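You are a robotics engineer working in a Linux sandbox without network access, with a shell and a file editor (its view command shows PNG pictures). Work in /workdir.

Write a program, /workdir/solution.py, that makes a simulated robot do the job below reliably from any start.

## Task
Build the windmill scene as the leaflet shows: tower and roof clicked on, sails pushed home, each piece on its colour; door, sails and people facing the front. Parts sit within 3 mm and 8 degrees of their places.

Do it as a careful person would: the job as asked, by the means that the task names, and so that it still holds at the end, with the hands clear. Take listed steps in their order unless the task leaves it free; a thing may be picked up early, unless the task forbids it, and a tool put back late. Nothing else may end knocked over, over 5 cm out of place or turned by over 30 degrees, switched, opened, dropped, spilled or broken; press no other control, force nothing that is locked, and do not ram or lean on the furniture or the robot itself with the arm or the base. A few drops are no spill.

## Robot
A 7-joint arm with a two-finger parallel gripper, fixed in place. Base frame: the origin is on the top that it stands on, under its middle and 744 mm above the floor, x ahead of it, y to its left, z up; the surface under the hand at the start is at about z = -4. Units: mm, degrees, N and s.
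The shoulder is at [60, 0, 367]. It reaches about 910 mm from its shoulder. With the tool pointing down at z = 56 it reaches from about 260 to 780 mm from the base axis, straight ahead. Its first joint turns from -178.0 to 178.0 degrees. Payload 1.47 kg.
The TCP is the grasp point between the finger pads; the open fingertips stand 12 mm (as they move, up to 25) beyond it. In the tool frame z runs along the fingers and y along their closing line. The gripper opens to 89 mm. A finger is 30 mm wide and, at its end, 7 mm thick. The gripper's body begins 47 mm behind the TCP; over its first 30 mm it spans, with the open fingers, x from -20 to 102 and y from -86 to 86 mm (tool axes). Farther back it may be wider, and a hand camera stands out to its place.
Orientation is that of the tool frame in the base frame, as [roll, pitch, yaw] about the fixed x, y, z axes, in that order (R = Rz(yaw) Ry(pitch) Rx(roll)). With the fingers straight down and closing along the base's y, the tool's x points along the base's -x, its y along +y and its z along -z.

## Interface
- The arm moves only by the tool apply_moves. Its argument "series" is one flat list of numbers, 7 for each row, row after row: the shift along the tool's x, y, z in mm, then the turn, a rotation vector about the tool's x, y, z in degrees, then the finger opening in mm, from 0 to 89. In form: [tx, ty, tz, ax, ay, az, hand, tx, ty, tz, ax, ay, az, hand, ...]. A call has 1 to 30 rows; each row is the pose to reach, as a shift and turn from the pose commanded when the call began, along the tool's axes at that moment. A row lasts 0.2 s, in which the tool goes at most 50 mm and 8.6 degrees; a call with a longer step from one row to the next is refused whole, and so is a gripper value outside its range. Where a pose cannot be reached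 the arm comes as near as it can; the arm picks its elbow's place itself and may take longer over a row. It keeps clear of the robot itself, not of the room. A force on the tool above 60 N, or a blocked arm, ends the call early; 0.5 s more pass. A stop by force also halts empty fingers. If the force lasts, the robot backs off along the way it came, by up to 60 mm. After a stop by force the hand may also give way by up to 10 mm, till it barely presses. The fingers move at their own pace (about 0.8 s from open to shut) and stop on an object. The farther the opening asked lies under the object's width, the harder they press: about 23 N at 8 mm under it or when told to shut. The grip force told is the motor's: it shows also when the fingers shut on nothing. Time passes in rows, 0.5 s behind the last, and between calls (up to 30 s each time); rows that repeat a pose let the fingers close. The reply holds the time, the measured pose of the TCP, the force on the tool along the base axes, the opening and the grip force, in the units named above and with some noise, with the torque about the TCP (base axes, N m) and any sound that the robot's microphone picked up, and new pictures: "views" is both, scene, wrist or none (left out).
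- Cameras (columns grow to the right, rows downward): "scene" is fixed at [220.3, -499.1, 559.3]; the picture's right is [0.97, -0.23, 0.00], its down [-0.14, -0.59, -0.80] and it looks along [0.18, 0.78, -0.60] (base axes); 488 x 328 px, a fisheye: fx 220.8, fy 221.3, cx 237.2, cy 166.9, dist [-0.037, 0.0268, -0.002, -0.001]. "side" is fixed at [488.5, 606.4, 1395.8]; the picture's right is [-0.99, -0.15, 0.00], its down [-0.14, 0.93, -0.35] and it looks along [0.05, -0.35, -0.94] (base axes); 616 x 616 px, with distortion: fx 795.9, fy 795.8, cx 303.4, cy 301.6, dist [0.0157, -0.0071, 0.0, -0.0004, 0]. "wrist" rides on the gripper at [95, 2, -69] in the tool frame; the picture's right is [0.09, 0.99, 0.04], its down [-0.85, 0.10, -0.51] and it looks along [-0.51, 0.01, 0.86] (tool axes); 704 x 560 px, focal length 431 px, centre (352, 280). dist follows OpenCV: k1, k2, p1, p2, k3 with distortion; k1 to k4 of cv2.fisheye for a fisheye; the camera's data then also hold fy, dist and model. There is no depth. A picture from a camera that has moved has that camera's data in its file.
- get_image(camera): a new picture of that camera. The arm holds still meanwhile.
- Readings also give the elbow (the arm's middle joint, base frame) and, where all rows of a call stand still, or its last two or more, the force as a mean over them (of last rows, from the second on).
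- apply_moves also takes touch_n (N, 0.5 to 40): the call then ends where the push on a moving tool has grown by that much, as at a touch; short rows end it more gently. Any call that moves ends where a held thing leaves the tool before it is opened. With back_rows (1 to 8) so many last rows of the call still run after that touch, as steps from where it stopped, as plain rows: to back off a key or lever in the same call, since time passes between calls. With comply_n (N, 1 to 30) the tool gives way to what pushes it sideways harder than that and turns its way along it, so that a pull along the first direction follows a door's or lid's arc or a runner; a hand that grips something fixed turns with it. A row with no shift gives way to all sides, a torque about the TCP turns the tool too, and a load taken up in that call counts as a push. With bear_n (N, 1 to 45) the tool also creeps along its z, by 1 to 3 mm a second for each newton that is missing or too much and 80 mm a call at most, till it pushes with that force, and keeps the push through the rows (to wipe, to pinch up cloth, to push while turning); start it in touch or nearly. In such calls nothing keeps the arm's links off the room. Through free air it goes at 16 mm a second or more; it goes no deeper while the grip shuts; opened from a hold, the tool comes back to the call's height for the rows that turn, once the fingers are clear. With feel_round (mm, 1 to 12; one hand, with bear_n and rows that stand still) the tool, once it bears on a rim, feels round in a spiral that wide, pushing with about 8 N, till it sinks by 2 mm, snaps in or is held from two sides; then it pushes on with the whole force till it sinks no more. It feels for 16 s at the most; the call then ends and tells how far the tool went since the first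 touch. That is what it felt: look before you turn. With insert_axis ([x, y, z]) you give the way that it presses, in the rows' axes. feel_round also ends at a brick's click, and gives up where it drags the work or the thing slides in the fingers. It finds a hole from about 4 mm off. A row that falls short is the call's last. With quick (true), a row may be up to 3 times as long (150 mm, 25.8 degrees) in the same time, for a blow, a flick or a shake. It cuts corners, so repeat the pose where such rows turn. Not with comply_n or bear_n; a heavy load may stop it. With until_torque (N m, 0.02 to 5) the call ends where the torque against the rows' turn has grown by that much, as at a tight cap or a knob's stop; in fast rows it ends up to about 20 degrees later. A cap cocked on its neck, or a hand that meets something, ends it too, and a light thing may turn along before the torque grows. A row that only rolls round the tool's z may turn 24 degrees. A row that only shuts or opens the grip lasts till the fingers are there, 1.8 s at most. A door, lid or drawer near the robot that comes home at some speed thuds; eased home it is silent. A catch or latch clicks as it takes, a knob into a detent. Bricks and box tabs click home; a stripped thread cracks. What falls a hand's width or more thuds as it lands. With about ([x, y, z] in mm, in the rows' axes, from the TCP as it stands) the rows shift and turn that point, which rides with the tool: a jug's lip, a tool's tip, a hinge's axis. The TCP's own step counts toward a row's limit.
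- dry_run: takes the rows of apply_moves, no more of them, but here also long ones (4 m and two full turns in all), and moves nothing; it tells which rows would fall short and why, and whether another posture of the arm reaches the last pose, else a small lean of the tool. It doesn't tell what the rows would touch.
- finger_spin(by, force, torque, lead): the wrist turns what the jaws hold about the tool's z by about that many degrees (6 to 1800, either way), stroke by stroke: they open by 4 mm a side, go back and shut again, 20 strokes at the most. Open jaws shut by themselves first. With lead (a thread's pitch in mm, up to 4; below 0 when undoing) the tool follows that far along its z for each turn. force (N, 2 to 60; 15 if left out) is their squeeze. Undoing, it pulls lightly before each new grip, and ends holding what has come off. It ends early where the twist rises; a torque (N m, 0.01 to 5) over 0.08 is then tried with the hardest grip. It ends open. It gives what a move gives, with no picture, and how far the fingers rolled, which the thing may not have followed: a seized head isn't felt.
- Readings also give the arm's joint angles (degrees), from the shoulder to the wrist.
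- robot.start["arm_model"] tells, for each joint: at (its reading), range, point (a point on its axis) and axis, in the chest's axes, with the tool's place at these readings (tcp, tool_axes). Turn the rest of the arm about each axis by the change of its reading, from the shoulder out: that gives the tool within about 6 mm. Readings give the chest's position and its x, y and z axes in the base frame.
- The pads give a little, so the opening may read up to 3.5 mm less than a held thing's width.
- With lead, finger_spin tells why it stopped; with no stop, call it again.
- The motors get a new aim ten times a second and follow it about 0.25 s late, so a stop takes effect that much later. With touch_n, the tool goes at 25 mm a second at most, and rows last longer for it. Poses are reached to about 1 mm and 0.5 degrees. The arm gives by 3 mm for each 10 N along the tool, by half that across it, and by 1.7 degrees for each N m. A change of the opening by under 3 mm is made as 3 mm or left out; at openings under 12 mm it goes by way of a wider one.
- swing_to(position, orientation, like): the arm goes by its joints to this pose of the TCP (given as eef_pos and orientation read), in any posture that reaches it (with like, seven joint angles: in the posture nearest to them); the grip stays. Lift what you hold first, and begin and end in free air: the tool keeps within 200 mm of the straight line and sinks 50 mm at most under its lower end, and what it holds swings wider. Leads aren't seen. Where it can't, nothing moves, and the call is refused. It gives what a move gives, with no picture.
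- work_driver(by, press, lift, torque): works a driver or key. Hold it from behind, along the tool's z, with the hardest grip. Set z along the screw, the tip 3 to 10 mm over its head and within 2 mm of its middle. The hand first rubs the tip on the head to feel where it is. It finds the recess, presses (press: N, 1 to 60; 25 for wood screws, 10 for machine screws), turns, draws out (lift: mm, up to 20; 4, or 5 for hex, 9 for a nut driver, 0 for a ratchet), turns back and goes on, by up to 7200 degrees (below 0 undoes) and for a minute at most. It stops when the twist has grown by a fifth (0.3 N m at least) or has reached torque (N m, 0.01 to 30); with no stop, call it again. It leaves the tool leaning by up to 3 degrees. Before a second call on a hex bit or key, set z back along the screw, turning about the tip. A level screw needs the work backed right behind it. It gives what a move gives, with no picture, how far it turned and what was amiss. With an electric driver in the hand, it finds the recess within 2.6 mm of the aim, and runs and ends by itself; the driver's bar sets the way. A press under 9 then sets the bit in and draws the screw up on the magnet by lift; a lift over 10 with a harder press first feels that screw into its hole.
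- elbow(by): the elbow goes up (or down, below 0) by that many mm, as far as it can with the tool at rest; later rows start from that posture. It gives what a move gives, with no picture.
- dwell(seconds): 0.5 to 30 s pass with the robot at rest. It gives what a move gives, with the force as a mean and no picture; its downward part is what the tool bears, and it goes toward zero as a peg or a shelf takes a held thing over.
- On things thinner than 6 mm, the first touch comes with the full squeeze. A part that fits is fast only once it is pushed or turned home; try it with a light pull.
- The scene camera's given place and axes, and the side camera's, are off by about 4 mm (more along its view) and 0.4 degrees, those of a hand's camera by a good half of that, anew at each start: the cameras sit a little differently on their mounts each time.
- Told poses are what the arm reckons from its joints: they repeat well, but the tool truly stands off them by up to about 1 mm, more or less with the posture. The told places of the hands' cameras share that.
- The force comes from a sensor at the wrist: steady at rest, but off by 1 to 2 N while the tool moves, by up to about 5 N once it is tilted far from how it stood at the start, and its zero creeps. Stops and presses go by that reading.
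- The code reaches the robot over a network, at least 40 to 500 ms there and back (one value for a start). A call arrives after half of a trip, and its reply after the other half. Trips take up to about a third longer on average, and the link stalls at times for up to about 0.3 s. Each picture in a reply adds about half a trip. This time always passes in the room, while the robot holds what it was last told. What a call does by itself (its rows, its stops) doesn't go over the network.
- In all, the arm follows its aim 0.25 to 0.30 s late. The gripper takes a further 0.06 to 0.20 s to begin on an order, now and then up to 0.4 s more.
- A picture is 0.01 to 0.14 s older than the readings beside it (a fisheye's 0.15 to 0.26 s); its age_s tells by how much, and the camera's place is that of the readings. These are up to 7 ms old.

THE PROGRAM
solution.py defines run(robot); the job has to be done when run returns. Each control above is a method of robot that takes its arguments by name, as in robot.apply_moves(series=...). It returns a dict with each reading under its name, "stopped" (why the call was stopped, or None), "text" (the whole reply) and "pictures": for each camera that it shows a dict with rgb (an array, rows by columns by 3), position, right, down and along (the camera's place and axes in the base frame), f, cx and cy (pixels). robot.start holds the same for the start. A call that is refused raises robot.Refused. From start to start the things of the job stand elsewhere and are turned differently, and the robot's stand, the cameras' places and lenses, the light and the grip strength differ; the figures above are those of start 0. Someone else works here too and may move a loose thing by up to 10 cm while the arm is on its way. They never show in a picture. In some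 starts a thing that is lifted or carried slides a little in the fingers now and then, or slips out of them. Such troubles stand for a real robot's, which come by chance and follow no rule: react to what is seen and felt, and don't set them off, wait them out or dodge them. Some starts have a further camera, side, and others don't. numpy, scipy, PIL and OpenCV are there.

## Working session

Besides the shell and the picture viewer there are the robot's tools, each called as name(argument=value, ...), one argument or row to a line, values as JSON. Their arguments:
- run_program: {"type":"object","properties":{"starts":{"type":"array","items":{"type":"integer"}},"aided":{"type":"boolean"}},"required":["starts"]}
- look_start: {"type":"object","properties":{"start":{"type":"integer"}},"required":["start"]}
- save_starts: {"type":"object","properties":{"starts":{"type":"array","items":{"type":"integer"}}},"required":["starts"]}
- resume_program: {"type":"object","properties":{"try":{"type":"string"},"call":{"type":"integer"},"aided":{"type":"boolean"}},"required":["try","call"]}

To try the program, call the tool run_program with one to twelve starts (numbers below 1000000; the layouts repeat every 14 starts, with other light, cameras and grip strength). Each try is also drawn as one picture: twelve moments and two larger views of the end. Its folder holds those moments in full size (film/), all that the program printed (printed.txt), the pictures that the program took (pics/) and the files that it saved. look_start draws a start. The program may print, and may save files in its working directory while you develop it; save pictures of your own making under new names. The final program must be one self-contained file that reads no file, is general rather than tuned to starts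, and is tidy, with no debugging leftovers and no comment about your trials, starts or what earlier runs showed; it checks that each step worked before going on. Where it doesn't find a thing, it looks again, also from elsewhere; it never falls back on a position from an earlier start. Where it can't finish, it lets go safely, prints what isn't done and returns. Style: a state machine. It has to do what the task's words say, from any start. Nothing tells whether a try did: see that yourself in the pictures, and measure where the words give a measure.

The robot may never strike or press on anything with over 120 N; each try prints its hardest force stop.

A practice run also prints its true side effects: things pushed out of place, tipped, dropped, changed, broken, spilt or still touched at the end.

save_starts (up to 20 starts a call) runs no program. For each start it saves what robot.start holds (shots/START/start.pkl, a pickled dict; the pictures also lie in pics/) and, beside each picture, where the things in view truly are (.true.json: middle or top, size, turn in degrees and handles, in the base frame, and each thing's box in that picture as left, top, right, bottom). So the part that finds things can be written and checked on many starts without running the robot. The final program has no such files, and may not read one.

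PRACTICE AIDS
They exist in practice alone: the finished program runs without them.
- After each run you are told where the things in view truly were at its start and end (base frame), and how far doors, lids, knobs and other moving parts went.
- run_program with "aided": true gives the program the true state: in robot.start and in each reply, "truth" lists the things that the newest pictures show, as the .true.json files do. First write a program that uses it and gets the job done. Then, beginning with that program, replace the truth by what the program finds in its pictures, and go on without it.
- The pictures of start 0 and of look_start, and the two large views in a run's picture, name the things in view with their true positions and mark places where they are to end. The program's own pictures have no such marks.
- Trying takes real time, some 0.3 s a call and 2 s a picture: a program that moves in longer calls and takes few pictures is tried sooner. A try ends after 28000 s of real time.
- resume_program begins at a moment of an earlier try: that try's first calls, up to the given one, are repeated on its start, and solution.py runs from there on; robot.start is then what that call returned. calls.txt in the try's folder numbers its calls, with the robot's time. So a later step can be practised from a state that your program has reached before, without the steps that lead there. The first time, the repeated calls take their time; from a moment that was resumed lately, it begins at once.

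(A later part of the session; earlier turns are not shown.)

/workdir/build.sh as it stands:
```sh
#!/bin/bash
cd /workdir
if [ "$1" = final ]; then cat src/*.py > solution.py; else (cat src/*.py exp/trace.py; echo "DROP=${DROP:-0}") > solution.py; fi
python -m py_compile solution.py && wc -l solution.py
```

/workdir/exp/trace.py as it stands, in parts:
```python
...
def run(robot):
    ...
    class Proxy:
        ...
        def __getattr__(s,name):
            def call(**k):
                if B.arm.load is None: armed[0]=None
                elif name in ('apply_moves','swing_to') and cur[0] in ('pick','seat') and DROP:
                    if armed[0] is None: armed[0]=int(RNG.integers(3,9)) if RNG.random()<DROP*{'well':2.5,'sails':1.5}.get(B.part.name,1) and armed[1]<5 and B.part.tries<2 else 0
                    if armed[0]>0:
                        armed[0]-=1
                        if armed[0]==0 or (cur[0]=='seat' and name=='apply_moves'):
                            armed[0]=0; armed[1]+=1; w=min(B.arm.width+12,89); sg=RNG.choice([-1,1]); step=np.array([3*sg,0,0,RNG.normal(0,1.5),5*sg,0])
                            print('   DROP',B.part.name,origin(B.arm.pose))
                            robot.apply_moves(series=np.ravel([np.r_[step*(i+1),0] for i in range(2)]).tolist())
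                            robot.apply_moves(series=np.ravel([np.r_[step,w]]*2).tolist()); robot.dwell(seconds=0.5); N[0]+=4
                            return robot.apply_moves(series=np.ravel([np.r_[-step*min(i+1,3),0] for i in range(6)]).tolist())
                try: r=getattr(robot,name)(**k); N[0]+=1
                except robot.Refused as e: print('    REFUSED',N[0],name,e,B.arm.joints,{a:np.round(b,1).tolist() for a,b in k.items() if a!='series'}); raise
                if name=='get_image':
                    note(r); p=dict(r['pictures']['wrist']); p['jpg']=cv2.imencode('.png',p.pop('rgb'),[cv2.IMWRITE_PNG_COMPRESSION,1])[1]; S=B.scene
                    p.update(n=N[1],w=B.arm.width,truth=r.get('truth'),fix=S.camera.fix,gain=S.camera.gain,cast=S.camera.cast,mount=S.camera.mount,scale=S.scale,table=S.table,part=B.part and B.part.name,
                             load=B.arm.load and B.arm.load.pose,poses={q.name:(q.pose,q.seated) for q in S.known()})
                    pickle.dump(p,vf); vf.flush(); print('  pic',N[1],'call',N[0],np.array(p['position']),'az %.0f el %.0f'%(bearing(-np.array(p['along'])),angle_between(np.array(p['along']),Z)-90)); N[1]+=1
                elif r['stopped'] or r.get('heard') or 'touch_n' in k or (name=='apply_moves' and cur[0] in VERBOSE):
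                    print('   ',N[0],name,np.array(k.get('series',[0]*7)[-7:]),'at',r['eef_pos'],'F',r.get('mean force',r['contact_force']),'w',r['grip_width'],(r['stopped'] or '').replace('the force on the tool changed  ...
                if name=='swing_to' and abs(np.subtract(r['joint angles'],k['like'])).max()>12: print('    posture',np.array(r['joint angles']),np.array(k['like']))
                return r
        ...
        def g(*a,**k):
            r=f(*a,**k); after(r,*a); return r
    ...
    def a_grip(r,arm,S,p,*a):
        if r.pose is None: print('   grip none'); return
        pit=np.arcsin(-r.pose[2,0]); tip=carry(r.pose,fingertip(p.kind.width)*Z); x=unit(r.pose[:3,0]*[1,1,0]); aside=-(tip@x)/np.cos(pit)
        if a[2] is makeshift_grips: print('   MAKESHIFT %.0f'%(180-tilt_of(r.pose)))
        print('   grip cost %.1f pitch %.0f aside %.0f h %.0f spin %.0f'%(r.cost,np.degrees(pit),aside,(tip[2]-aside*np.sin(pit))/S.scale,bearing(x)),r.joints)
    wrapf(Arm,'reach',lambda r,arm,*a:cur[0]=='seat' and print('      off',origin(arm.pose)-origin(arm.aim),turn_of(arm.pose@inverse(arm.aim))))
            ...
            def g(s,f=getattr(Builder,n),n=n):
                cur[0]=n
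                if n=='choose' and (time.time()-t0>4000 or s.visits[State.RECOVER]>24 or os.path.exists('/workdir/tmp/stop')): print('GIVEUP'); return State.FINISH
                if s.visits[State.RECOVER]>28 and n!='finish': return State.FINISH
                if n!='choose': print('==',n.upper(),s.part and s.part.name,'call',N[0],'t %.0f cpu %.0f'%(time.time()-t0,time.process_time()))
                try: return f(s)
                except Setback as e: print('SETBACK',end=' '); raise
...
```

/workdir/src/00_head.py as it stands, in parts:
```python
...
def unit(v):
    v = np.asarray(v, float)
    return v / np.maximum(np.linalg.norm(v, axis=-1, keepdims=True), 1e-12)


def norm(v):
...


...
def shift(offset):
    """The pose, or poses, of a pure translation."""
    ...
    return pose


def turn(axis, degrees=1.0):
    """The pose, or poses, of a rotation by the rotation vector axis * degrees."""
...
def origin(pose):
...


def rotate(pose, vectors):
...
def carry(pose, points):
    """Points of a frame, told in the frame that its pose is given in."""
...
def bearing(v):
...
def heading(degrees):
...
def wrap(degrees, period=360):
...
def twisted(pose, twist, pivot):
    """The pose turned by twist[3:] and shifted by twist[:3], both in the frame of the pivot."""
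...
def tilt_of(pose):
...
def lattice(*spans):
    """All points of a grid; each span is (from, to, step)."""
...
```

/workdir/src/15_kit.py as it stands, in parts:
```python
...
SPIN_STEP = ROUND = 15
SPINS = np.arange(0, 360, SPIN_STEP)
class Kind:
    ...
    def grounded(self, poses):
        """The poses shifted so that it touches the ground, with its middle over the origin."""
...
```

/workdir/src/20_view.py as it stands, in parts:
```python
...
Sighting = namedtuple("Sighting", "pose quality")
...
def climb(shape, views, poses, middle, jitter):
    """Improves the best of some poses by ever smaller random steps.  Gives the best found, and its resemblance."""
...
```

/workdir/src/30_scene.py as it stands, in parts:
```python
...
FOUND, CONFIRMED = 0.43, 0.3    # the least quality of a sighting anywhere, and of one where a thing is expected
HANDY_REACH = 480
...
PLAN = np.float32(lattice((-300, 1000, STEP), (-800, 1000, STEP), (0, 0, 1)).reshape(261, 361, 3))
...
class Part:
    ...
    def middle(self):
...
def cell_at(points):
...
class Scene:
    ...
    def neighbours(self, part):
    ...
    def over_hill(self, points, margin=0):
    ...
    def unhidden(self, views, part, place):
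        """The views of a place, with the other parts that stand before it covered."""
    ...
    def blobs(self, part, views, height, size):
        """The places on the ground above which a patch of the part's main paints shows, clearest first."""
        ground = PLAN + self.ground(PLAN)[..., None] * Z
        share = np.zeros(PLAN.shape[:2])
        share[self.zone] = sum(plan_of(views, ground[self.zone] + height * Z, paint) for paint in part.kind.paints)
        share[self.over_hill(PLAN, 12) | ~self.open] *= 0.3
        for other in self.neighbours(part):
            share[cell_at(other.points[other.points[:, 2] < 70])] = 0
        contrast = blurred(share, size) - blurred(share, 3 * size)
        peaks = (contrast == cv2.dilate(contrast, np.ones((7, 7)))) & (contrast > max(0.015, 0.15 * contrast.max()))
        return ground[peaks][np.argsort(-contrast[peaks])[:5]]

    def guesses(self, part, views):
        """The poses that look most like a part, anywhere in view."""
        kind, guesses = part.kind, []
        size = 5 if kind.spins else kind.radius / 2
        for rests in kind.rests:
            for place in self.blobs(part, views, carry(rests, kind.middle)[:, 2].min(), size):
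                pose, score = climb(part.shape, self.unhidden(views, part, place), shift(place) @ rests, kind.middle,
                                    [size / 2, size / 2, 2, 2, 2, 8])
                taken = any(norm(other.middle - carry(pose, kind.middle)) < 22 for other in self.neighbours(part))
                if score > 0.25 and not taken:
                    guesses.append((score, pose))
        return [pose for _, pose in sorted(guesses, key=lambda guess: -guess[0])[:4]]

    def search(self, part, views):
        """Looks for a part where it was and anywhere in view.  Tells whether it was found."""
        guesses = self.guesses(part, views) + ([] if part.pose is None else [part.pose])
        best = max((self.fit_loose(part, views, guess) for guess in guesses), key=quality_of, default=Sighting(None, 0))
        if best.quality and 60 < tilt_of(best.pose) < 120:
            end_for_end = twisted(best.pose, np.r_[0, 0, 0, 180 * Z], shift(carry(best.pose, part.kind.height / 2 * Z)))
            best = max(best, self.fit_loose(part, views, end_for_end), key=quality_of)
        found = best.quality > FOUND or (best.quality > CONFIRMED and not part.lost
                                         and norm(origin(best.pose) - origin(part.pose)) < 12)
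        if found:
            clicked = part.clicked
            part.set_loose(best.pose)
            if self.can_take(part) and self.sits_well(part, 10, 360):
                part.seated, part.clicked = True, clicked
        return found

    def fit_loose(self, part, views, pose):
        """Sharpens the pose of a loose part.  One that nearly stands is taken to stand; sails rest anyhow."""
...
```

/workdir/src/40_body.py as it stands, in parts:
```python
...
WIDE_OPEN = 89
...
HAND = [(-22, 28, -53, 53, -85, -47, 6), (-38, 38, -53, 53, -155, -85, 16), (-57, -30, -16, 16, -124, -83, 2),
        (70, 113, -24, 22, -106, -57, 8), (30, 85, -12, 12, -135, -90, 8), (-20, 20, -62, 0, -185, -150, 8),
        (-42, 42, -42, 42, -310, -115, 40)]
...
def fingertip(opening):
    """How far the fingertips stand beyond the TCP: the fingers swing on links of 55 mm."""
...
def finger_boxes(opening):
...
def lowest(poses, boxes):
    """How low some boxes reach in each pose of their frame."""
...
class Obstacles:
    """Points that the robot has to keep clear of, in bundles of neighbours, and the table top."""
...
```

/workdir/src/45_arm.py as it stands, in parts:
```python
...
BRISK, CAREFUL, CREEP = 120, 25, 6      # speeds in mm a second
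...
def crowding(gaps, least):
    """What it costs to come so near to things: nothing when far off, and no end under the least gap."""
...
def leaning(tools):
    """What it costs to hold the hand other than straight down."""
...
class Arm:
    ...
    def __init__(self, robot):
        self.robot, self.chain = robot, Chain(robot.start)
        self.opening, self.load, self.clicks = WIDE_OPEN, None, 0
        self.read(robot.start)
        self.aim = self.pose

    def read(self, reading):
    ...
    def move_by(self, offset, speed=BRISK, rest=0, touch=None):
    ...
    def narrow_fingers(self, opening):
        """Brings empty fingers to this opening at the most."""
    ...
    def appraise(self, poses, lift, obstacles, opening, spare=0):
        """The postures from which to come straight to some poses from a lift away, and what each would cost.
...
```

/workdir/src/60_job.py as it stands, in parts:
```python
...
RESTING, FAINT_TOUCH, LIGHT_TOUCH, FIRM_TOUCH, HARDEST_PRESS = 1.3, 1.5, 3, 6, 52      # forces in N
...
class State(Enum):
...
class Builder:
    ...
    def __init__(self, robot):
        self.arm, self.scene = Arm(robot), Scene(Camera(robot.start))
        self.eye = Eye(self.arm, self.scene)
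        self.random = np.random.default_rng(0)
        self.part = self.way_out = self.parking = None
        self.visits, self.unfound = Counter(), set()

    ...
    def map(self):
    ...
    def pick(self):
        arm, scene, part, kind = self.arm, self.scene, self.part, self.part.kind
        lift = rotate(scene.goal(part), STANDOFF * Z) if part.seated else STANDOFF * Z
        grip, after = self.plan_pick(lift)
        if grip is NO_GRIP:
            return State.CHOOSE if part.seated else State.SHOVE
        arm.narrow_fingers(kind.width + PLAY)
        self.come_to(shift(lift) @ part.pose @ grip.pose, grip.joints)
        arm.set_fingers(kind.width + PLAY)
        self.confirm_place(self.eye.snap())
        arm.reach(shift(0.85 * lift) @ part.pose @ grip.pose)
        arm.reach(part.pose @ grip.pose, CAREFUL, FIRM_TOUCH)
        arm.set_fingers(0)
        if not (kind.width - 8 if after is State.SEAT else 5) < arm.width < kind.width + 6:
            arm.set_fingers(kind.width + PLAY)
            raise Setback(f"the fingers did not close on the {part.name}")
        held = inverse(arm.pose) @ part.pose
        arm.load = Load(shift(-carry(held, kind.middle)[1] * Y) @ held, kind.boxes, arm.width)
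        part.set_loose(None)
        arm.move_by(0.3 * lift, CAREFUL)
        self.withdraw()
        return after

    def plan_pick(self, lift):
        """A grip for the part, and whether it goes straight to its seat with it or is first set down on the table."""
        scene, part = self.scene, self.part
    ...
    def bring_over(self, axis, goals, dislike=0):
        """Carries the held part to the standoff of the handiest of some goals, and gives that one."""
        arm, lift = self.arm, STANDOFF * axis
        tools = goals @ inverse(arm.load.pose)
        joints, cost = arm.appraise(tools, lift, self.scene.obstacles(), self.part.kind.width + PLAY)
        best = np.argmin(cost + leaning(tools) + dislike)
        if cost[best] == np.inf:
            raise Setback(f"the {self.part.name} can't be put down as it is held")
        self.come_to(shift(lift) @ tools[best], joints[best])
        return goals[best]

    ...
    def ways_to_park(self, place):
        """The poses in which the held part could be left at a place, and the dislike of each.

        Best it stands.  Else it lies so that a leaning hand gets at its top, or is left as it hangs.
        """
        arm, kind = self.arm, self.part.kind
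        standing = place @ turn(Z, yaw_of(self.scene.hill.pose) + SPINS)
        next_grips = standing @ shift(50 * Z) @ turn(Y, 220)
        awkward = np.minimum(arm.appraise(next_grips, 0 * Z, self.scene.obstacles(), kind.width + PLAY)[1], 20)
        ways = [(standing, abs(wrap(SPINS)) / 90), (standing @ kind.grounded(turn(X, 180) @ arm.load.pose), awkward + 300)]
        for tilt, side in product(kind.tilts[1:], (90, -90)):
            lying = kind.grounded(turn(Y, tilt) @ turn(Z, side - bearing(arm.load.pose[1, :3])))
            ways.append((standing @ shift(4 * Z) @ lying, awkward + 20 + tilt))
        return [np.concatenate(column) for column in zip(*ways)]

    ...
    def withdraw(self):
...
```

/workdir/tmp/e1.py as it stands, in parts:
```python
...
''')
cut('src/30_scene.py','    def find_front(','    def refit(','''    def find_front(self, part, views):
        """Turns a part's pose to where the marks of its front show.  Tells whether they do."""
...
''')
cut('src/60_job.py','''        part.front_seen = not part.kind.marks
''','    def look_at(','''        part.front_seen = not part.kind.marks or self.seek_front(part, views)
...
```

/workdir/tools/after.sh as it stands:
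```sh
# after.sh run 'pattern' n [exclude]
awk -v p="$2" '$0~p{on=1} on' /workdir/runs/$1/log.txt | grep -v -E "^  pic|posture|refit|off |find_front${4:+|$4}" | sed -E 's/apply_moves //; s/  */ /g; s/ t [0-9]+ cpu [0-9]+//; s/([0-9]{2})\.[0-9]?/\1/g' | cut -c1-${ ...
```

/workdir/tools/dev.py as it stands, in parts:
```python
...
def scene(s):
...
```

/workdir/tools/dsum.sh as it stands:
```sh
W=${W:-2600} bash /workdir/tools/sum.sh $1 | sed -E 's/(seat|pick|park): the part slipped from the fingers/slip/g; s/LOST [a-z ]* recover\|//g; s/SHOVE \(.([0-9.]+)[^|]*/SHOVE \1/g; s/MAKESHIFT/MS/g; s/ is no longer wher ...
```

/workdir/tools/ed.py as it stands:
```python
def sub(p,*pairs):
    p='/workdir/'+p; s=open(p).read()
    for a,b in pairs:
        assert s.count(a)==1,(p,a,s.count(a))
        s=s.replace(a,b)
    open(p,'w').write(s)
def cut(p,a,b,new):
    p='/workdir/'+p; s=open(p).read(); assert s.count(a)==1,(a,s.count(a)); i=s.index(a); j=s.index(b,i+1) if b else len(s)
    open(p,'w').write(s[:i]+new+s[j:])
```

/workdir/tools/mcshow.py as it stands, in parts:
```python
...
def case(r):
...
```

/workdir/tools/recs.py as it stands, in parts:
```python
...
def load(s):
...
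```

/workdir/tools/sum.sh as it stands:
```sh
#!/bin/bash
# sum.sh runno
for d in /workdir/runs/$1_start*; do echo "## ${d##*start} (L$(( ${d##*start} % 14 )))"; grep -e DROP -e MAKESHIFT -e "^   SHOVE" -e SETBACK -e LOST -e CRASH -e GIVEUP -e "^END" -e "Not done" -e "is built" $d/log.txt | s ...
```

```bash
cd /workdir && python - <<'E'
import sys; sys.path.insert(0,'tools')
from ed import sub
sub('src/30_scene.py',
('''        """The places on the ground above which a patch of the part's main paints shows, clearest first."""
''','''        """The places on the ground above which a patch of the part's main paints shows, likeliest first."""
'''),
('''        share[self.over_hill(PLAN, 12) | ~self.open] *= 0.3
''','''        share[~self.open] *= 0.3
        if part.pose is None:
            share[self.over_hill(PLAN, 12)] *= 0.3
        else:
            share /= 1 + (norm(PLAN - part.middle) / 220) ** 2
'''),
('''        for rests in kind.rests:
            for place in self.blobs(part, views, carry(rests, kind.middle)[:, 2].min(), size):
                pose, score = climb(part.shape, self.unhidden(views, part, place), shift(place) @ rests, kind.middle,
                                    [size / 2, size / 2, 2, 2, 2, 8])
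                taken = any(norm(other.middle - carry(pose, kind.middle)) < 22 for other in self.neighbours(part))
                if score > 0.25 and not taken:
                    guesses.append((score, pose))
        return [pose for _, pose in sorted(guesses, key=lambda guess: -guess[0])[:4]]
''','''        for tilt, rests in zip(kind.tilts, kind.rests):
            jitter = [size / 2, size / 2, *([4, 5, 5] if tilt and part.tries > 1 else [2, 2, 2]), 8]
            for place in self.blobs(part, views, carry(rests, kind.middle)[:, 2].min(), size):
                clear = self.unhidden(views, part, place)
                pose, score = climb(part.shape, clear, shift(place) @ rests, kind.middle, jitter)
                if score > 0.25 and not self.taken(part, pose):
                    guesses.append((score, pose))
        return [pose for _, pose in sorted(guesses, key=lambda guess: -guess[0])[:4 + min(part.tries, 4)]]

    def taken(self, part, pose):
        """Whether another part is known to be just there."""
        return any(norm(other.middle - carry(pose, part.kind.middle)) < 22 for other in self.neighbours(part))
'''),
('''        guesses = self.guesses(part, views) + ([] if part.pose is None else [part.pose])
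        best = max((self.fit_loose(part, views, guess) for guess in guesses), key=quality_of, default=Sighting(None, 0))
        if best.quality and 60 < tilt_of(best.pose) < 120:
            end_for_end = twisted(best.pose, np.r_[0, 0, 0, 180 * Z], shift(carry(best.pose, part.kind.height / 2 * Z)))
            best = max(best, self.fit_loose(part, views, end_for_end), key=quality_of)
        found = best.quality > FOUND or (best.quality > CONFIRMED and not part.lost
                                         and norm(origin(best.pose) - origin(part.pose)) < 12)
''','''        def within(mm, sighting):
            return not part.lost and norm(carry(sighting.pose, part.kind.middle) - part.middle) < mm

        guesses = self.guesses(part, views) + ([] if part.pose is None else [part.pose])
        fits = [self.fit_loose(part, views, guess) for guess in guesses]
        best = max((fit for fit in fits if not self.taken(part, fit.pose)), default=Sighting(None, 0),
                   key=lambda fit: fit.quality * (1.3 if within(60, fit) else 1))
        if best.quality and 60 < tilt_of(best.pose) < 120:
            end_for_end = twisted(best.pose, np.r_[0, 0, 0, 180 * Z], shift(carry(best.pose, part.kind.height / 2 * Z)))
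            best = max(best, self.fit_loose(part, views, end_for_end), key=quality_of)
        found = best.quality > FOUND or (best.quality > CONFIRMED and within(12, best))
'''))
E
cd tools;  OMP_NUM_THREADS=1 python t46.py; cd ..; W=150 bash tools/after.sh 028_start47 'DROP sack' 22 'SEARCH|RECOVER|LOST|grip none' | tail -19
```

```text
39 cases; distances [3, 5, 6, 18, 22, 24, 34, 40, 41, 51, 54, 59, 61, 63, 65, 73, 76, 80, 82, 86, 93, 99, 104, 104, 105, 113, 120, 124, 128, 150, 174, 177, 209, 209, 251, 265, 272, 330, 13442]
28/46 shepherd close False e85 t0/75 hill0 d76 2s
28/47 right cypress close False e62281 t0/89 hill0 d13442 1s
 search right cypress 4 False [0.2, 0.2, 0.19, 0.19] [384 317 64] ERR [-170 187 6.2] yaw 0.0 tilt 0.0/0
 search sack 12 True [0.76, 0.76, 0.48, 0.46] [746 322 7.6] ERR [-0.4 -0.2 0.6] yaw 0.0 tilt 91/91
== INSPECT sack call 1145
 search sack 2 True [0.73, 0.73, 0.73, 0.73] [746 322 7.6] ERR [0.3 0.1 0.6] yaw 0.0 tilt 91/91
== PICK sack call 1151
 MAKESHIFT 90
 grip cost 11 pitch -90 aside -14505054360466 h -9156677959899 spin -15 [ 24 63 0.8 58 1.2 43 -103]
 confirm_place sack 1 q 0.69 [ 0.2 -0.2 0. ] [-0. -0. 0.] ERR [ 0.5 -0. 0.6] yaw 0.0 tilt 91/91
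 1156 [ 2.3 -19 73 -0. -0. -0. 36] at [744, 318, 55] F [-1.1, 0.0, 1.2] w 37 stopped in row 13: tou 
SETBACK pick: the way was not free: stopped in row 13: the force on the tool changed by as much as was asked; the commanded pose now lies on the row's
== INSPECT sack call 1157
 search sack 2 True [0.74, 0.73, 0.73, 0.73] [746 322 7.7] ERR [0.4 0.2 0.7] yaw 0.0 tilt 91/91
== PICK sack call 1164
 MAKESHIFT 90
 grip cost 12 pitch 90 aside 14505054360466 h -9156677959899 spin 165 [24 63 0.8 58 1.2 43 76]
 confirm_place sack 1 q 0.75 [-0.4 -0.1 -0. ] [-0. -0. 0.] ERR [0. 0.2 0.7] yaw 0.0 tilt 91/91
 1169 [-2.3 19 74 -0. -0. -0. 36] at [745, 318, 55] F [-0.9, 0.5, 1.7] w 37 stopped in row 13: tou 
SETBACK pick: the way was not free: stopped in row 13: the force on the tool changed by as much as was asked; the commanded pose now lies on the row's
== INSPECT sack call 1170
```

```bash
cd /workdir && cat > src/55_grip.py <<'E'

# ---------------------------------------------------------------- gripping

STANDOFF = 90           # the length of the straight way to a part or its place, and back
PLAY = 12               # how much wider than a part the fingers open
PITCHES = (-75, -60, -45, -30, -17, -8, 0, 8, 17, 30, 45, 60, 75)

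Style = namedtuple("Style", "poses dislikes width")         # tool poses all round a part, in its frame
Grip = namedtuple("Grip", "cost pose joints width")
Shove = namedtuple("Shove", "cost pose joints stroke")
NO_GRIP = Grip(np.inf, None, None, None)


def pinches(height, pitch, aside, opening):
    """Tool poses all round a part, whose axis crosses the fingertips' edge at a height, so far aside its middle."""
    return shift(height * Z) @ turn(Z, SPINS) @ turn(Y, pitch) @ turn(X, 180) @ shift([-aside, 0, -fingertip(opening)])


def proper_grips(kind):
    """The ways to hold a part with its foot free."""
    askew = abs(wrap(SPINS, 180))
    for (rank, (height, leeway)), pitch in product(enumerate(kind.holds), PITCHES):
        amiss = np.where(askew > leeway, np.inf, 0.3 * askew / leeway * (len(kind.marks) > 0))
        deepest = 15 * np.sin(np.radians(pitch))
        for aside in [deepest] + [edge for edge in (-9, 0, 9) if abs(edge - deepest) > 4.5]:
            dislike = 1.5 * rank + abs(aside - deepest) / 12 + ((pitch - 3) / 45) ** 2
            yield Style(pinches(height, pitch, aside, kind.width), dislike + amiss, kind.width)


def makeshift_grips(kind):
    """The ways to fetch a fallen part anyhow: across it, best from the side of its top, or by its ends."""
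    ones = np.ones(len(SPINS))
    for (rank, share), pitch, side, depth in product(enumerate((0.42, 0.2, 0.65)), range(45, 181, 15), (1, -1), (4, 1)):
        poses = pinches(share * kind.height, side * pitch, 0, kind.width) @ shift(depth * Z)
        yield Style(poses, (2 * rank + pitch / 15 + 4 - depth) * ones, kind.width)
    for side, aside in product((90, -90), (0, 9, -9)) if kind.height + PLAY < WIDE_OPEN else ():
        poses = shift(kind.height / 2 * Z) @ turn(Z, SPINS) @ turn(X, side)
        yield Style(poses @ shift([aside, 0, 6 - fingertip(kind.height)]), (9 + abs(aside) / 6) * ones, kind.height)


def choose_grip(arm, scene, part, lift, random, styles, goal=None, period=ROUND):
    """The best grip that suits both where a part is and its goal, which may be turned by any number of periods."""
    obstacles, itself, best = scene.obstacles(part), Obstacles(part.kind.hull, -np.inf), NO_GRIP
    for poses, dislikes, width in sorted(styles(part.kind), key=lambda style: style.dislikes.min()):
        if dislikes.min() + 0.5 > best.cost:
            break
        tools = part.pose @ poses
        cost = dislikes + crowding(itself.gaps(poses, HAND), 2) + (rotate(tools, Y) @ unit(lift) / 0.15) ** 2
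        if part.tries > 2:
            cost += 2 * random.random(len(SPINS))
        cost[itself.gaps(poses, finger_boxes(width + 6)) < 0.5] = np.inf
        if goal is None:
            cost += leaning(tools)
        elif cost.min() < best.cost:
            putting = arm.appraise(goal @ poses, rotate(goal, STANDOFF * Z), obstacles, width + PLAY)[1]
            putting += leaning(goal @ poses)
            cost += np.resize(putting.reshape(-1, period // SPIN_STEP).min(0), len(SPINS))
        if cost.min() < best.cost:
            joints, taking = arm.appraise(tools, lift, obstacles, width + PLAY)
            cost += taking
            if cost.min() < best.cost:
                best = Grip(cost.min(), poses[cost.argmin()], joints[cost.argmin()], width)
    return best


def shove_strokes(scene, part):
    """The strokes by which a hemmed-in part could be pushed, and the dislike of each: more room is better."""
    points, strokes = scene.points(part), np.vstack([length * heading(SPINS) for length in (30, 60)])
    others = Obstacles(points[points[:, 2] > part.points[:, 2].min() + 7], -np.inf)
    gaps = np.array([others.gaps(shift(step / 6 * strokes) @ part.pose, part.kind.boxes) for step in range(7)])
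    ends = part.middle + strokes
    room = others.gaps(shift(ends), [(-45, 45, -45, 45, -45, 200, 45)])
    fine = (gaps.min(0) > np.minimum(gaps[0] - 1.5, 2)) & scene.open[cell_at(ends + 50 * unit(strokes))]
    return strokes[fine], (((norm(ends) - HANDY_REACH) / 90) ** 2 - room / 5)[fine]


def choose_shove(arm, scene, part, random):
    """Where the shut fingertips can be set down behind a part, and the stroke that pushes it toward the open."""
    azimuth, lean, roll = lattice((0, 330, 30), (0, 56, 28), (0, 270, 90)).T
    tips = turn(Z, azimuth) @ turn(Y, 180 - lean) @ turn(Z, roll) @ shift(-fingertip(0) * Z)
    tips = shift(np.outer(part.points[:, 2].min() + 6 - lowest(tips, finger_boxes(0)), Z)) @ tips
    itself, everything, others = Obstacles(part.points, -np.inf), scene.obstacles(), scene.obstacles(part)
    options = [(dislike + 8 * abs(share - 0.45) + random.random(), stroke, share)
               for stroke, dislike in zip(*shove_strokes(scene, part)) for share in (0.45, 0.1, 0.8)]
    best = Shove(np.inf, None, None, None)
    for dislike, stroke, share in sorted(options, key=lambda option: option[0]):
        if dislike + 3 > best.cost:
            break
        point = carry(part.pose, share * part.kind.height * Z) * [1, 1, 0]
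        behind = shift(point - np.outer(range(15, 90, 5), unit(stroke)))[:, None] @ tips
        free = itself.gaps(behind.reshape(-1, 4, 4), finger_boxes(0)).reshape(len(behind), -1) > 3
        poses = behind[free.argmax(0), np.arange(len(tips))]
        joints, cost = arm.appraise(poses, -STANDOFF * poses[:, :3, 2], everything, 0)
        if cost.min() < np.inf:
            cost += dislike + leaning(poses) + arm.appraise(poses, stroke, others, 0)[1]
        if cost.min() < best.cost:
            best = Shove(cost.min(), poses[cost.argmin()], joints[cost.argmin()], stroke)
    return best
E
python - <<'E'
import sys; sys.path.insert(0,'tools')
from ed import sub
s=open('src/60_job.py').read()
s=s.replace('self.part.kind.width + PLAY','self.opening').replace('part.kind.width + PLAY','self.opening').replace('kind.width + PLAY','self.opening'); open('src/60_job.py','w').write(s)
sub('src/60_job.py',
("self.part = self.way_out = self.parking = None","self.part = self.opening = self.way_out = self.parking = None"),
("        arm.narrow_fingers(self.opening)\n","        self.opening = grip.width + PLAY\n        arm.narrow_fingers(self.opening)\n"),
("(kind.width - 8 if after is State.SEAT else 5) < arm.width < kind.width + 6","(grip.width - 8 if after is State.SEAT else 5) < arm.width < grip.width + 6"),
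('''        ways = [(standing, abs(wrap(SPINS)) / 90), (standing @ kind.grounded(turn(X, 180) @ arm.load.pose), awkward + 300)]
        for tilt, side in product(kind.tilts[1:], (90, -90)):
            lying = kind.grounded(turn(Y, tilt) @ turn(Z, side - bearing(arm.load.pose[1, :3])))
''','''        hanging = kind.grounded(turn(X, 180) @ arm.load.pose)
        ways = [(standing, abs(wrap(SPINS)) / 90), (standing @ hanging, awkward + 300)]
        for tilt in kind.tilts[1:]:
            lying = kind.grounded(turn(Y, tilt) @ turn(Z, -bearing(arm.load.pose[2, :3])))
'''),
('''        self.withdraw()
        return State.PARK if arm.load else State.CHOOSE
''','''        self.withdraw()
        if arm.load and self.scene.obstacles().gaps([arm.pose @ arm.load.pose], arm.load.boxes) < 5:
            arm.move_by(30 * Z, CAREFUL, touch=FIRM_TOUCH)
        return State.PARK if arm.load else State.CHOOSE
'''))
sub('src/30_scene.py',('''            end_for_end = twisted(best.pose, np.r_[0, 0, 0, 180 * Z], shift(carry(best.pose, part.kind.height / 2 * Z)))
''','''            end_for_end = twisted(best.pose, np.r_[0, 0, 0, 180 * Z], shift(carry(best.pose, part.kind.height / 2 * Z)))
'''))
sub('exp/trace.py',("print('   MAKESHIFT %.0f'%(180-tilt_of(r.pose)))\n","print('   MAKESHIFT %.0f%s'%(180-tilt_of(r.pose),'e'*int(r.width!=p.kind.width)),'cost %.0f'%r.cost); return\n"),
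("{'well':2.5,'sails':1.5}","{'well':1.5,'sails':1.5}"),("armed[1]<5","armed[1]<4"))
E
awk 'length>120{print FILENAME": "FNR}' src/*.py; DROP=0.3 ./build.sh; cd tools; cat > t48.py <<'E'
from mcshow import *
def two(r):
    arm,S,p=case(r); g=choose_grip(arm,S,p,90*Z,None,makeshift_grips); return '-' if g is NO_GRIP else 'e' if g.width!=p.kind.width else 'a'
if __name__=='__main__':
    A=pickle.load(open('/workdir/tmp/mc.pkl','rb')); R_=[r for r in A if r[3]=='none']
    with Pool(2) as pool: print(' '.join('%d%s'%x for x in enumerate(pool.map(two,R_,1))))
E
time OMP_NUM_THREADS=1 python t48.py
```

```text
2285 solution.py
0- 1- 2a 3e 4- 5e 6e 7e 8- 9- 10a 11a 12e 13- 14- 15- 16- 17- 18- 19- 20- 21e 22a 23- 24- 25- 26- 27e 28- 29- 30- 31e 32- 33- 34- 35-
real	1m5.690s
user	2m8.359s
sys	0m0.995s
```

run_program(
  starts=[45,46,48,49,50,51],
  aided=true,
)

```text
start 45: the program ran to its end; ended at 3758 s after 2401 calls; force stops 0; side effects: none; picture: runs/029_start45/film.png
truly, at the start (base frame, mm): plaster hill middle [564.0, 73.0, 4.0], turned -143.0 degrees; sail cross middle [795.0, 279.0, 24.0], turned 104.0 degrees; clay cypress middle [377.0, -133.0, 51.0], turned -142.0 degrees; clay cypress middle [510.0, -290.0, 51.0], turned -100.0 degrees; brown shepherd figure middle [299.0, -256.0, 29.0], turned 165.0 degrees; red drummer figure middle [362.0, -259.0, 29.0], turned -161.0 degrees; clay well middle [425.0, -123.0, 7.0], turned -56.0 degrees; clay sack middle [509.0, -133.0, 16.0], turned -34.0 degrees; white miller figure middle [312.0, 46.0, 29.0], turned -95.0 degrees; purple lavender seller figure middle [258.0, -168.0, 29.0], turned -92.0 degrees; blue water carrier figure middle [212.0, -6.0, 29.0], turned 57.0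 degrees; mill tower middle [500.0, 270.0, 21.0], turned 16.0 degrees; mill roof middle [677.0, 380.0, 28.0], turned 82.0 degrees; leaflet middle [724.0, -136.0, 129.0], turned -139.0 degrees
truly, at the end (base frame, mm): plaster hill middle [561.0, 75.0, 4.0], turned -142.0 degrees; sail cross middle [419.0, 247.0, 29.0], turned -53.0 degrees; clay cypress middle [708.0, 123.0, 69.0], turned -84.0 degrees; clay cypress middle [478.0, -56.0, 69.0], turned 16.0 degrees; brown shepherd figure middle [577.0, 22.0, 47.0], turned -142.0 degrees; red drummer figure middle [515.0, -128.0, 4.0], turned 25.0 degrees; clay well middle [466.0, 4.0, 25.0], turned 114.0 degrees; clay sack middle [643.0, 206.0, 34.0], turned -67.0 degrees; white miller figure middle [513.0, 106.0, 47.0], turned -142.0 degrees; purple lavender seller figure middle [461.0, 67.0, 47.0], turned -141.0 degrees; blue water carrier figure middle [412.0, 29.0, 47.0], turned -143.0 degrees; mill tower middle [635.0, 86.0, 70.0], turned -142.0 degrees; mill roof middle [635.0, 86.0, 161.0], turned -143.0 degrees

start 46: the program ran to its end; ended at 1749 s after 904 calls; force stops 0; side effects: none; picture: runs/029_start46/film.png
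truly, at the start (base frame, mm): plaster hill middle [454.0, 29.0, 3.0], turned -130.0 degrees; sail cross middle [694.0, 244.0, 38.0], turned -152.0 degrees; clay cypress middle [215.0, -56.0, 51.0], turned -169.0 degrees; clay cypress middle [330.0, -245.0, 51.0], turned -113.0 degrees; brown shepherd figure middle [323.0, -189.0, 29.0], turned 114.0 degrees; red drummer figure middle [213.0, -208.0, 29.0], turned 40.0 degrees; clay well middle [230.0, -253.0, 7.0], turned -91.0 degrees; clay sack middle [190.0, -351.0, 15.0], turned -109.0 degrees; white miller figure middle [407.0, -208.0, 29.0], turned -160.0 degrees; purple lavender seller figure middle [289.0, -273.0, 29.0], turned 145.0 degrees; blue water carrier figure middle [327.0, 149.0, 29.0], turned 67.0 degrees; mill tower middle [382.0, 243.0, 21.0], turned -71.0 degrees; mill roof middle [593.0, 456.0, 28.0], turned -139.0 degrees; leaflet middle [635.0, -142.0, 120.0], turned -129.0 degrees
truly, at the end (base frame, mm): plaster hill middle [454.0, 29.0, 3.0], turned -130.0 degrees; sail cross middle [503.0, 75.0, 152.0], turned 114.0 degrees; clay cypress middle [591.0, 109.0, 69.0], turned -130.0 degrees; clay cypress middle [400.0, -120.0, 69.0], turned -57.0 degrees; brown shepherd figure middle [482.0, -18.0, 48.0], turned -131.0 degrees; red drummer figure middle [441.0, -69.0, 48.0], turned -130.0 degrees; clay well middle [376.0, -62.0, 25.0], turned -134.0 degrees; clay sack middle [509.0, 178.0, 34.0], turned 34.0 degrees; white miller figure middle [399.0, 50.0, 48.0], turned -130.0 degrees; purple lavender seller figure middle [358.0, 0.0, 48.0], turned -130.0 degrees; blue water carrier figure middle [317.0, -50.0, 48.0], turned -131.0 degrees; mill tower middle [526.0, 56.0, 71.0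], turned -130.0 degrees; mill roof middle [526.0, 56.0, 164.0], turned -129.0 degrees

start 48: the program ran to its end; ended at 1781 s after 1089 calls; force stops 0; side effects: none; picture: runs/029_start48/film.png
truly, at the start (base frame, mm): plaster hill middle [210.0, 363.0, 9.0], turned 173.0 degrees; sail cross middle [511.0, 649.0, 42.0], turned 157.0 degrees; clay cypress middle [444.0, -18.0, 54.0], turned -70.0 degrees; clay cypress middle [441.0, 77.0, 54.0], turned -100.0 degrees; brown shepherd figure middle [364.0, 46.0, 34.0], turned -21.0 degrees; red drummer figure middle [420.0, 135.0, 34.0], turned -164.0 degrees; clay well middle [468.0, 293.0, 12.0], turned 142.0 degrees; clay sack middle [190.0, 20.0, 20.0], turned 109.0 degrees; white miller figure middle [304.0, 170.0, 34.0], turned -107.0 degrees; purple lavender seller figure middle [267.0, -104.0, 34.0], turned 85.0 degrees; blue water carrier figure middle [441.0, 231.0, 34.0], turned 17.0 degrees; mill tower middle [150.0, 580.0, 25.0], turned 130.0 degrees; mill roof middle [350.0, 649.0, 32.0], turned -45.0 degrees; leaflet middle [613.0, 328.0, 127.0], turned -94.0 degrees
truly, at the end (base frame, mm): plaster hill middle [210.0, 364.0, 9.0], turned 173.0 degrees; sail cross middle [272.0, 346.0, 150.0], turned 171.0 degrees; clay cypress middle [343.0, 295.0, 72.0], turned -134.0 degrees; clay cypress middle [63.0, 331.0, 72.0], turned -118.0 degrees; brown shepherd figure middle [186.0, 316.0, 51.0], turned 172.0 degrees; red drummer figure middle [124.0, 325.0, 51.0], turned 171.0 degrees; clay well middle [97.0, 381.0, 30.0], turned 146.0 degrees; clay sack middle [358.0, 397.0, 38.0], turned 122.0 degrees; white miller figure middle [199.0, 419.0, 51.0], turned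 172.0 degrees; purple lavender seller figure middle [138.0, 426.0, 51.0], turned 172.0 degrees; blue water carrier figure middle [77.0, 434.0, 51.0], turned 172.0 degrees; mill tower middle [269.0, 320.0, 73.0], turned 172.0 degrees; mill roof middle [269.0, 320.0, 161.0], turned 172.0 degrees

start 49: the program ran to its end; ended at 1423 s after 796 calls; force stops 0; side effects: none; picture: runs/029_start49/film.png
truly, at the start (base frame, mm): plaster hill middle [187.0, 452.0, 6.0], turned -2.0 degrees; sail cross middle [404.0, 659.0, 40.0], turned 68.0 degrees; clay cypress middle [202.0, 277.0, 53.0], turned -107.0 degrees; clay cypress middle [438.0, 20.0, 53.0], turned -117.0 degrees; brown shepherd figure middle [231.0, 49.0, 32.0], turned 175.0 degrees; red drummer figure middle [342.0, 57.0, 32.0], turned 6.0 degrees; clay well middle [368.0, 270.0, 9.0], turned -53.0 degrees; clay sack middle [251.0, -55.0, 18.0], turned 152.0 degrees; white miller figure middle [435.0, 256.0, 32.0], turned 170.0 degrees; purple lavender seller figure middle [344.0, 217.0, 32.0], turned -110.0 degrees; blue water carrier figure middle [110.0, 253.0, 32.0], turned -106.0 degrees; mill tower middle [218.0, 717.0, 23.0], turned 179.0 degrees; mill roof middle [191.0, 609.0, 30.0], turned -26.0 degrees
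truly, at the end (base frame, mm): plaster hill middle [187.0, 452.0, 6.0], turned -2.0 degrees; sail cross middle [120.0, 464.0, 155.0], turned 86.0 degrees; clay cypress middle [40.0, 510.0, 72.0], turned -64.0 degrees; clay cypress middle [339.0, 502.0, 72.0], turned -90.0 degrees; brown shepherd figure middle [209.0, 504.0, 50.0], turned -2.0 degrees; red drummer figure middle [274.0, 502.0, 50.0], turned -2.0 degrees; clay well middle [309.0, 447.0, 27.0], turned 116.0 degrees; clay sack middle [36.0, 402.0, 36.0], turned 116.0 degrees; white miller figure middle [205.0, 395.0, 50.0], turned 0.0 degrees; purple lavender seller figure middle [270.0, 393.0, 50.0], turned -3.0 degrees; blue water carrier figure middle [335.0, 392.0, 50.0], turned -1.0 degrees; mill tower middle [121.0, 492.0, 73.0], turned -2.0 degrees; mill roof middle [121.0, 492.0, 167.0], turned -2.0 degrees

start 50: the program ran to its end; ended at 2200 s after 1428 calls; force stops 0; side effects: wm sack was dropped, not set down; picture: runs/029_start50/film.png
truly, at the start (base frame, mm): plaster hill middle [373.0, 332.0, 6.0], turned -92.0 degrees; sail cross middle [518.0, 598.0, 24.0], turned -177.0 degrees; clay cypress middle [266.0, 62.0, 48.0], turned -113.0 degrees; clay cypress middle [209.0, 156.0, 48.0], turned -123.0 degrees; brown shepherd figure middle [355.0, -32.0, 29.0], turned 176.0 degrees; red drummer figure middle [402.0, -120.0, 29.0], turned 78.0 degrees; clay well middle [282.0, -135.0, 9.0], turned 113.0 degrees; clay sack middle [414.0, 19.0, 17.0], turned -80.0 degrees; white miller figure middle [428.0, 102.0, 29.0], turned 28.0 degrees; purple lavender seller figure middle [294.0, -73.0, 29.0], turned -132.0 degrees; blue water carrier figure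 middle [359.0, 91.0, 29.0], turned -132.0 degrees; mill tower middle [330.0, 614.0, 21.0], turned -7.0 degrees; mill roof middle [201.0, 314.0, 28.0], turned 5.0 degrees; sail holder middle [452.0, 574.0, 17.0], turned -128.0 degrees; leaflet middle [607.0, 255.0, 124.0], turned -93.0 degrees; red cotton reel middle [295.0, 770.0, 17.0], turned -76.0 degrees
truly, at the end (base frame, mm): plaster hill middle [375.0, 331.0, 6.0], turned -92.0 degrees; sail cross middle [387.0, 390.0, 139.0], turned 167.0 degrees; clay cypress middle [417.0, 196.0, 65.0], turned -115.0 degrees; clay cypress middle [428.0, 462.0, 65.0], turned -111.0 degrees; brown shepherd figure middle [421.0, 312.0, 46.0], turned -93.0 degrees; red drummer figure middle [419.0, 254.0, 46.0], turned -94.0 degrees; clay well middle [369.0, 222.0, 25.0], turned -44.0 degrees; clay sack middle [332.0, 456.0, 29.0], turned 16.0 degrees; white miller figure middle [325.0, 316.0, 46.0], turned -92.0 degrees; purple lavender seller figure middle [323.0, 258.0, 46.0], turned -91.0 degrees; blue water carrier figure middle [320.0, 200.0, 46.0], turned -91.0 degrees; mill tower middle [411.0, 389.0, 66.0], turned -93.0 degrees; mill roof middle [411.0, 389.0, 150.0], turned -93.0 degrees

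start 51: the program ran to its end; ended at 1975 s after 1256 calls; force stops 0; side effects: none; picture: runs/029_start51/film.png
truly, at the start (base frame, mm): plaster hill middle [486.0, 142.0, 4.0], turned -129.0 degrees; sail cross middle [708.0, 319.0, 36.0], turned -131.0 degrees; clay cypress middle [364.0, -151.0, 48.0], turned -115.0 degrees; clay cypress middle [434.0, -291.0, 48.0], turned -123.0 degrees; brown shepherd figure middle [478.0, -103.0, 28.0], turned -54.0 degrees; red drummer figure middle [299.0, 276.0, 28.0], turned -119.0 degrees; clay well middle [210.0, 119.0, 7.0], turned 48.0 degrees; clay sack middle [336.0, 138.0, 15.0], turned 158.0 degrees; white miller figure middle [418.0, 329.0, 28.0], turned 94.0 degrees; purple lavender seller figure middle [293.0, -44.0, 28.0], turned -81.0 degrees; blue water carrier figure middle [320.0, 214.0, 28.0], turned 130.0 degrees; mill tower middle [452.0, 429.0, 20.0], turned 175.0 degrees; mill roof middle [589.0, 353.0, 27.0], turned -34.0 degrees
truly, at the end (base frame, mm): plaster hill middle [479.0, 143.0, 4.0], turned -130.0 degrees; sail cross middle [526.0, 186.0, 143.0], turned -95.0 degrees; clay cypress middle [427.0, 3.0, 66.0], turned -23.0 degrees; clay cypress middle [608.0, 217.0, 66.0], turned -147.0 degrees; brown shepherd figure middle [504.0, 97.0, 45.0], turned -129.0 degrees; red drummer figure middle [465.0, 51.0, 45.0], turned -129.0 degrees; clay well middle [404.0, 57.0, 24.0], turned 152.0 degrees; clay sack middle [531.0, 282.0, 32.0], turned -44.0 degrees; white miller figure middle [428.0, 163.0, 45.0], turned -130.0 degrees; purple lavender seller figure middle [388.0, 116.0, 45.0], turned -131.0 degrees; blue water carrier figure middle [349.0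, 71.0, 45.0], turned -129.0 degrees; mill tower middle [547.0, 168.0, 67.0], turned -150.0 degrees; mill roof middle [547.0, 168.0, 155.0], turned -129.0 degrees
```

```bash
cd /workdir; ls; wc -l src/*.py; bash tools/dsum.sh 029
```

```text
__pycache__
build.sh
exp
pics
runs
shots
solution.py
src
start0
tmp
tools
   120 src/00_head.py
    50 src/05_paint.py
   168 src/10_shape.py
   168 src/15_kit.py
   220 src/20_view.py
   414 src/30_scene.py
   171 src/40_body.py
   230 src/45_arm.py
    79 src/50_eye.py
    98 src/55_grip.py
   466 src/60_job.py
  2184 total
## 45 (L3)
DROP sails [529 200 164]|slip|LOST hill seat|seat: the sails does not go in|LOST sails watch|inspect: the sails gone|slip|LOST hill seat|seat: the sails does not go in|LOST hill seat|seat: the sails does not go in|LOST hill seat|seat: the sails does not go in|LOST hill seat|seat: the sails does not go in|DROP right cypress [ 505 -294 146]|slip|DROP drummer [527 -17 171]|slip|SHOVE 12|SHOVE 16|2 LOST drummer inspect|LOST sack inspect|DROP water carrier [325 -52 197]|slip|MS 105 cost 11|Not done: sails, drummer.|END calls [2401, 521] t 2858 cpu 226|

## 46 (L4)
DROP sails [400 157 162]|slip|DROP drummer [442 -68 173]|slip|MS 105 cost 15|DROP water carrier [317 -54 173]|slip|DROP lavender seller [378 -0 210]|slip|MS 90 cost 10|The scene is built.|END calls [904, 202] t 1208 cpu 100|

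## 48 (L6)
DROP roof [329 510 238]|slip|MS 105 cost 8|DROP sails [287 477 234]|slip|DROP right cypress [ 65 334 169]|slip|LOST hill confirm_host|seat: the hill gone|DROP drummer [421 132 161]|slip|MS 90 cost 9|Not done: sails.|END calls [1088, 250] t 1268 cpu 108|

## 49 (L7)
DROP water carrier [331 392. 176. ]|slip|slip|MS 90 cost 10|The scene is built.|END calls [796, 160] t 1001 cpu 91|

## 50 (L8)
DROP roof [408 391 247]|slip|MS 120 cost 9|DROP drummer [420 255 209. ]|slip|MS 105 cost 10|DROP shepherd [424 310 169]|slip|DROP sack [329 467 139]|slip|Not done: sack.|END calls [1427, 423] t 1527 cpu 150|

## 51 (L9)
DROP right cypress [443 0 162]|slip|DROP water carrier [384 68 196]|slip|MS 90 cost 16|pick: the water carrier gone|MS 90 cost 10|LOST hill confirm_host|seat: the hill gone|DROP lavender seller [389 112 169]|slip|MS 90 cost 11|DROP miller [427 163 170. ]|slip|LOST water carrier check|check: the water carrier is not in its place|Not done: tower.|END calls [1254, 317] t 1437 cpu 150|
```

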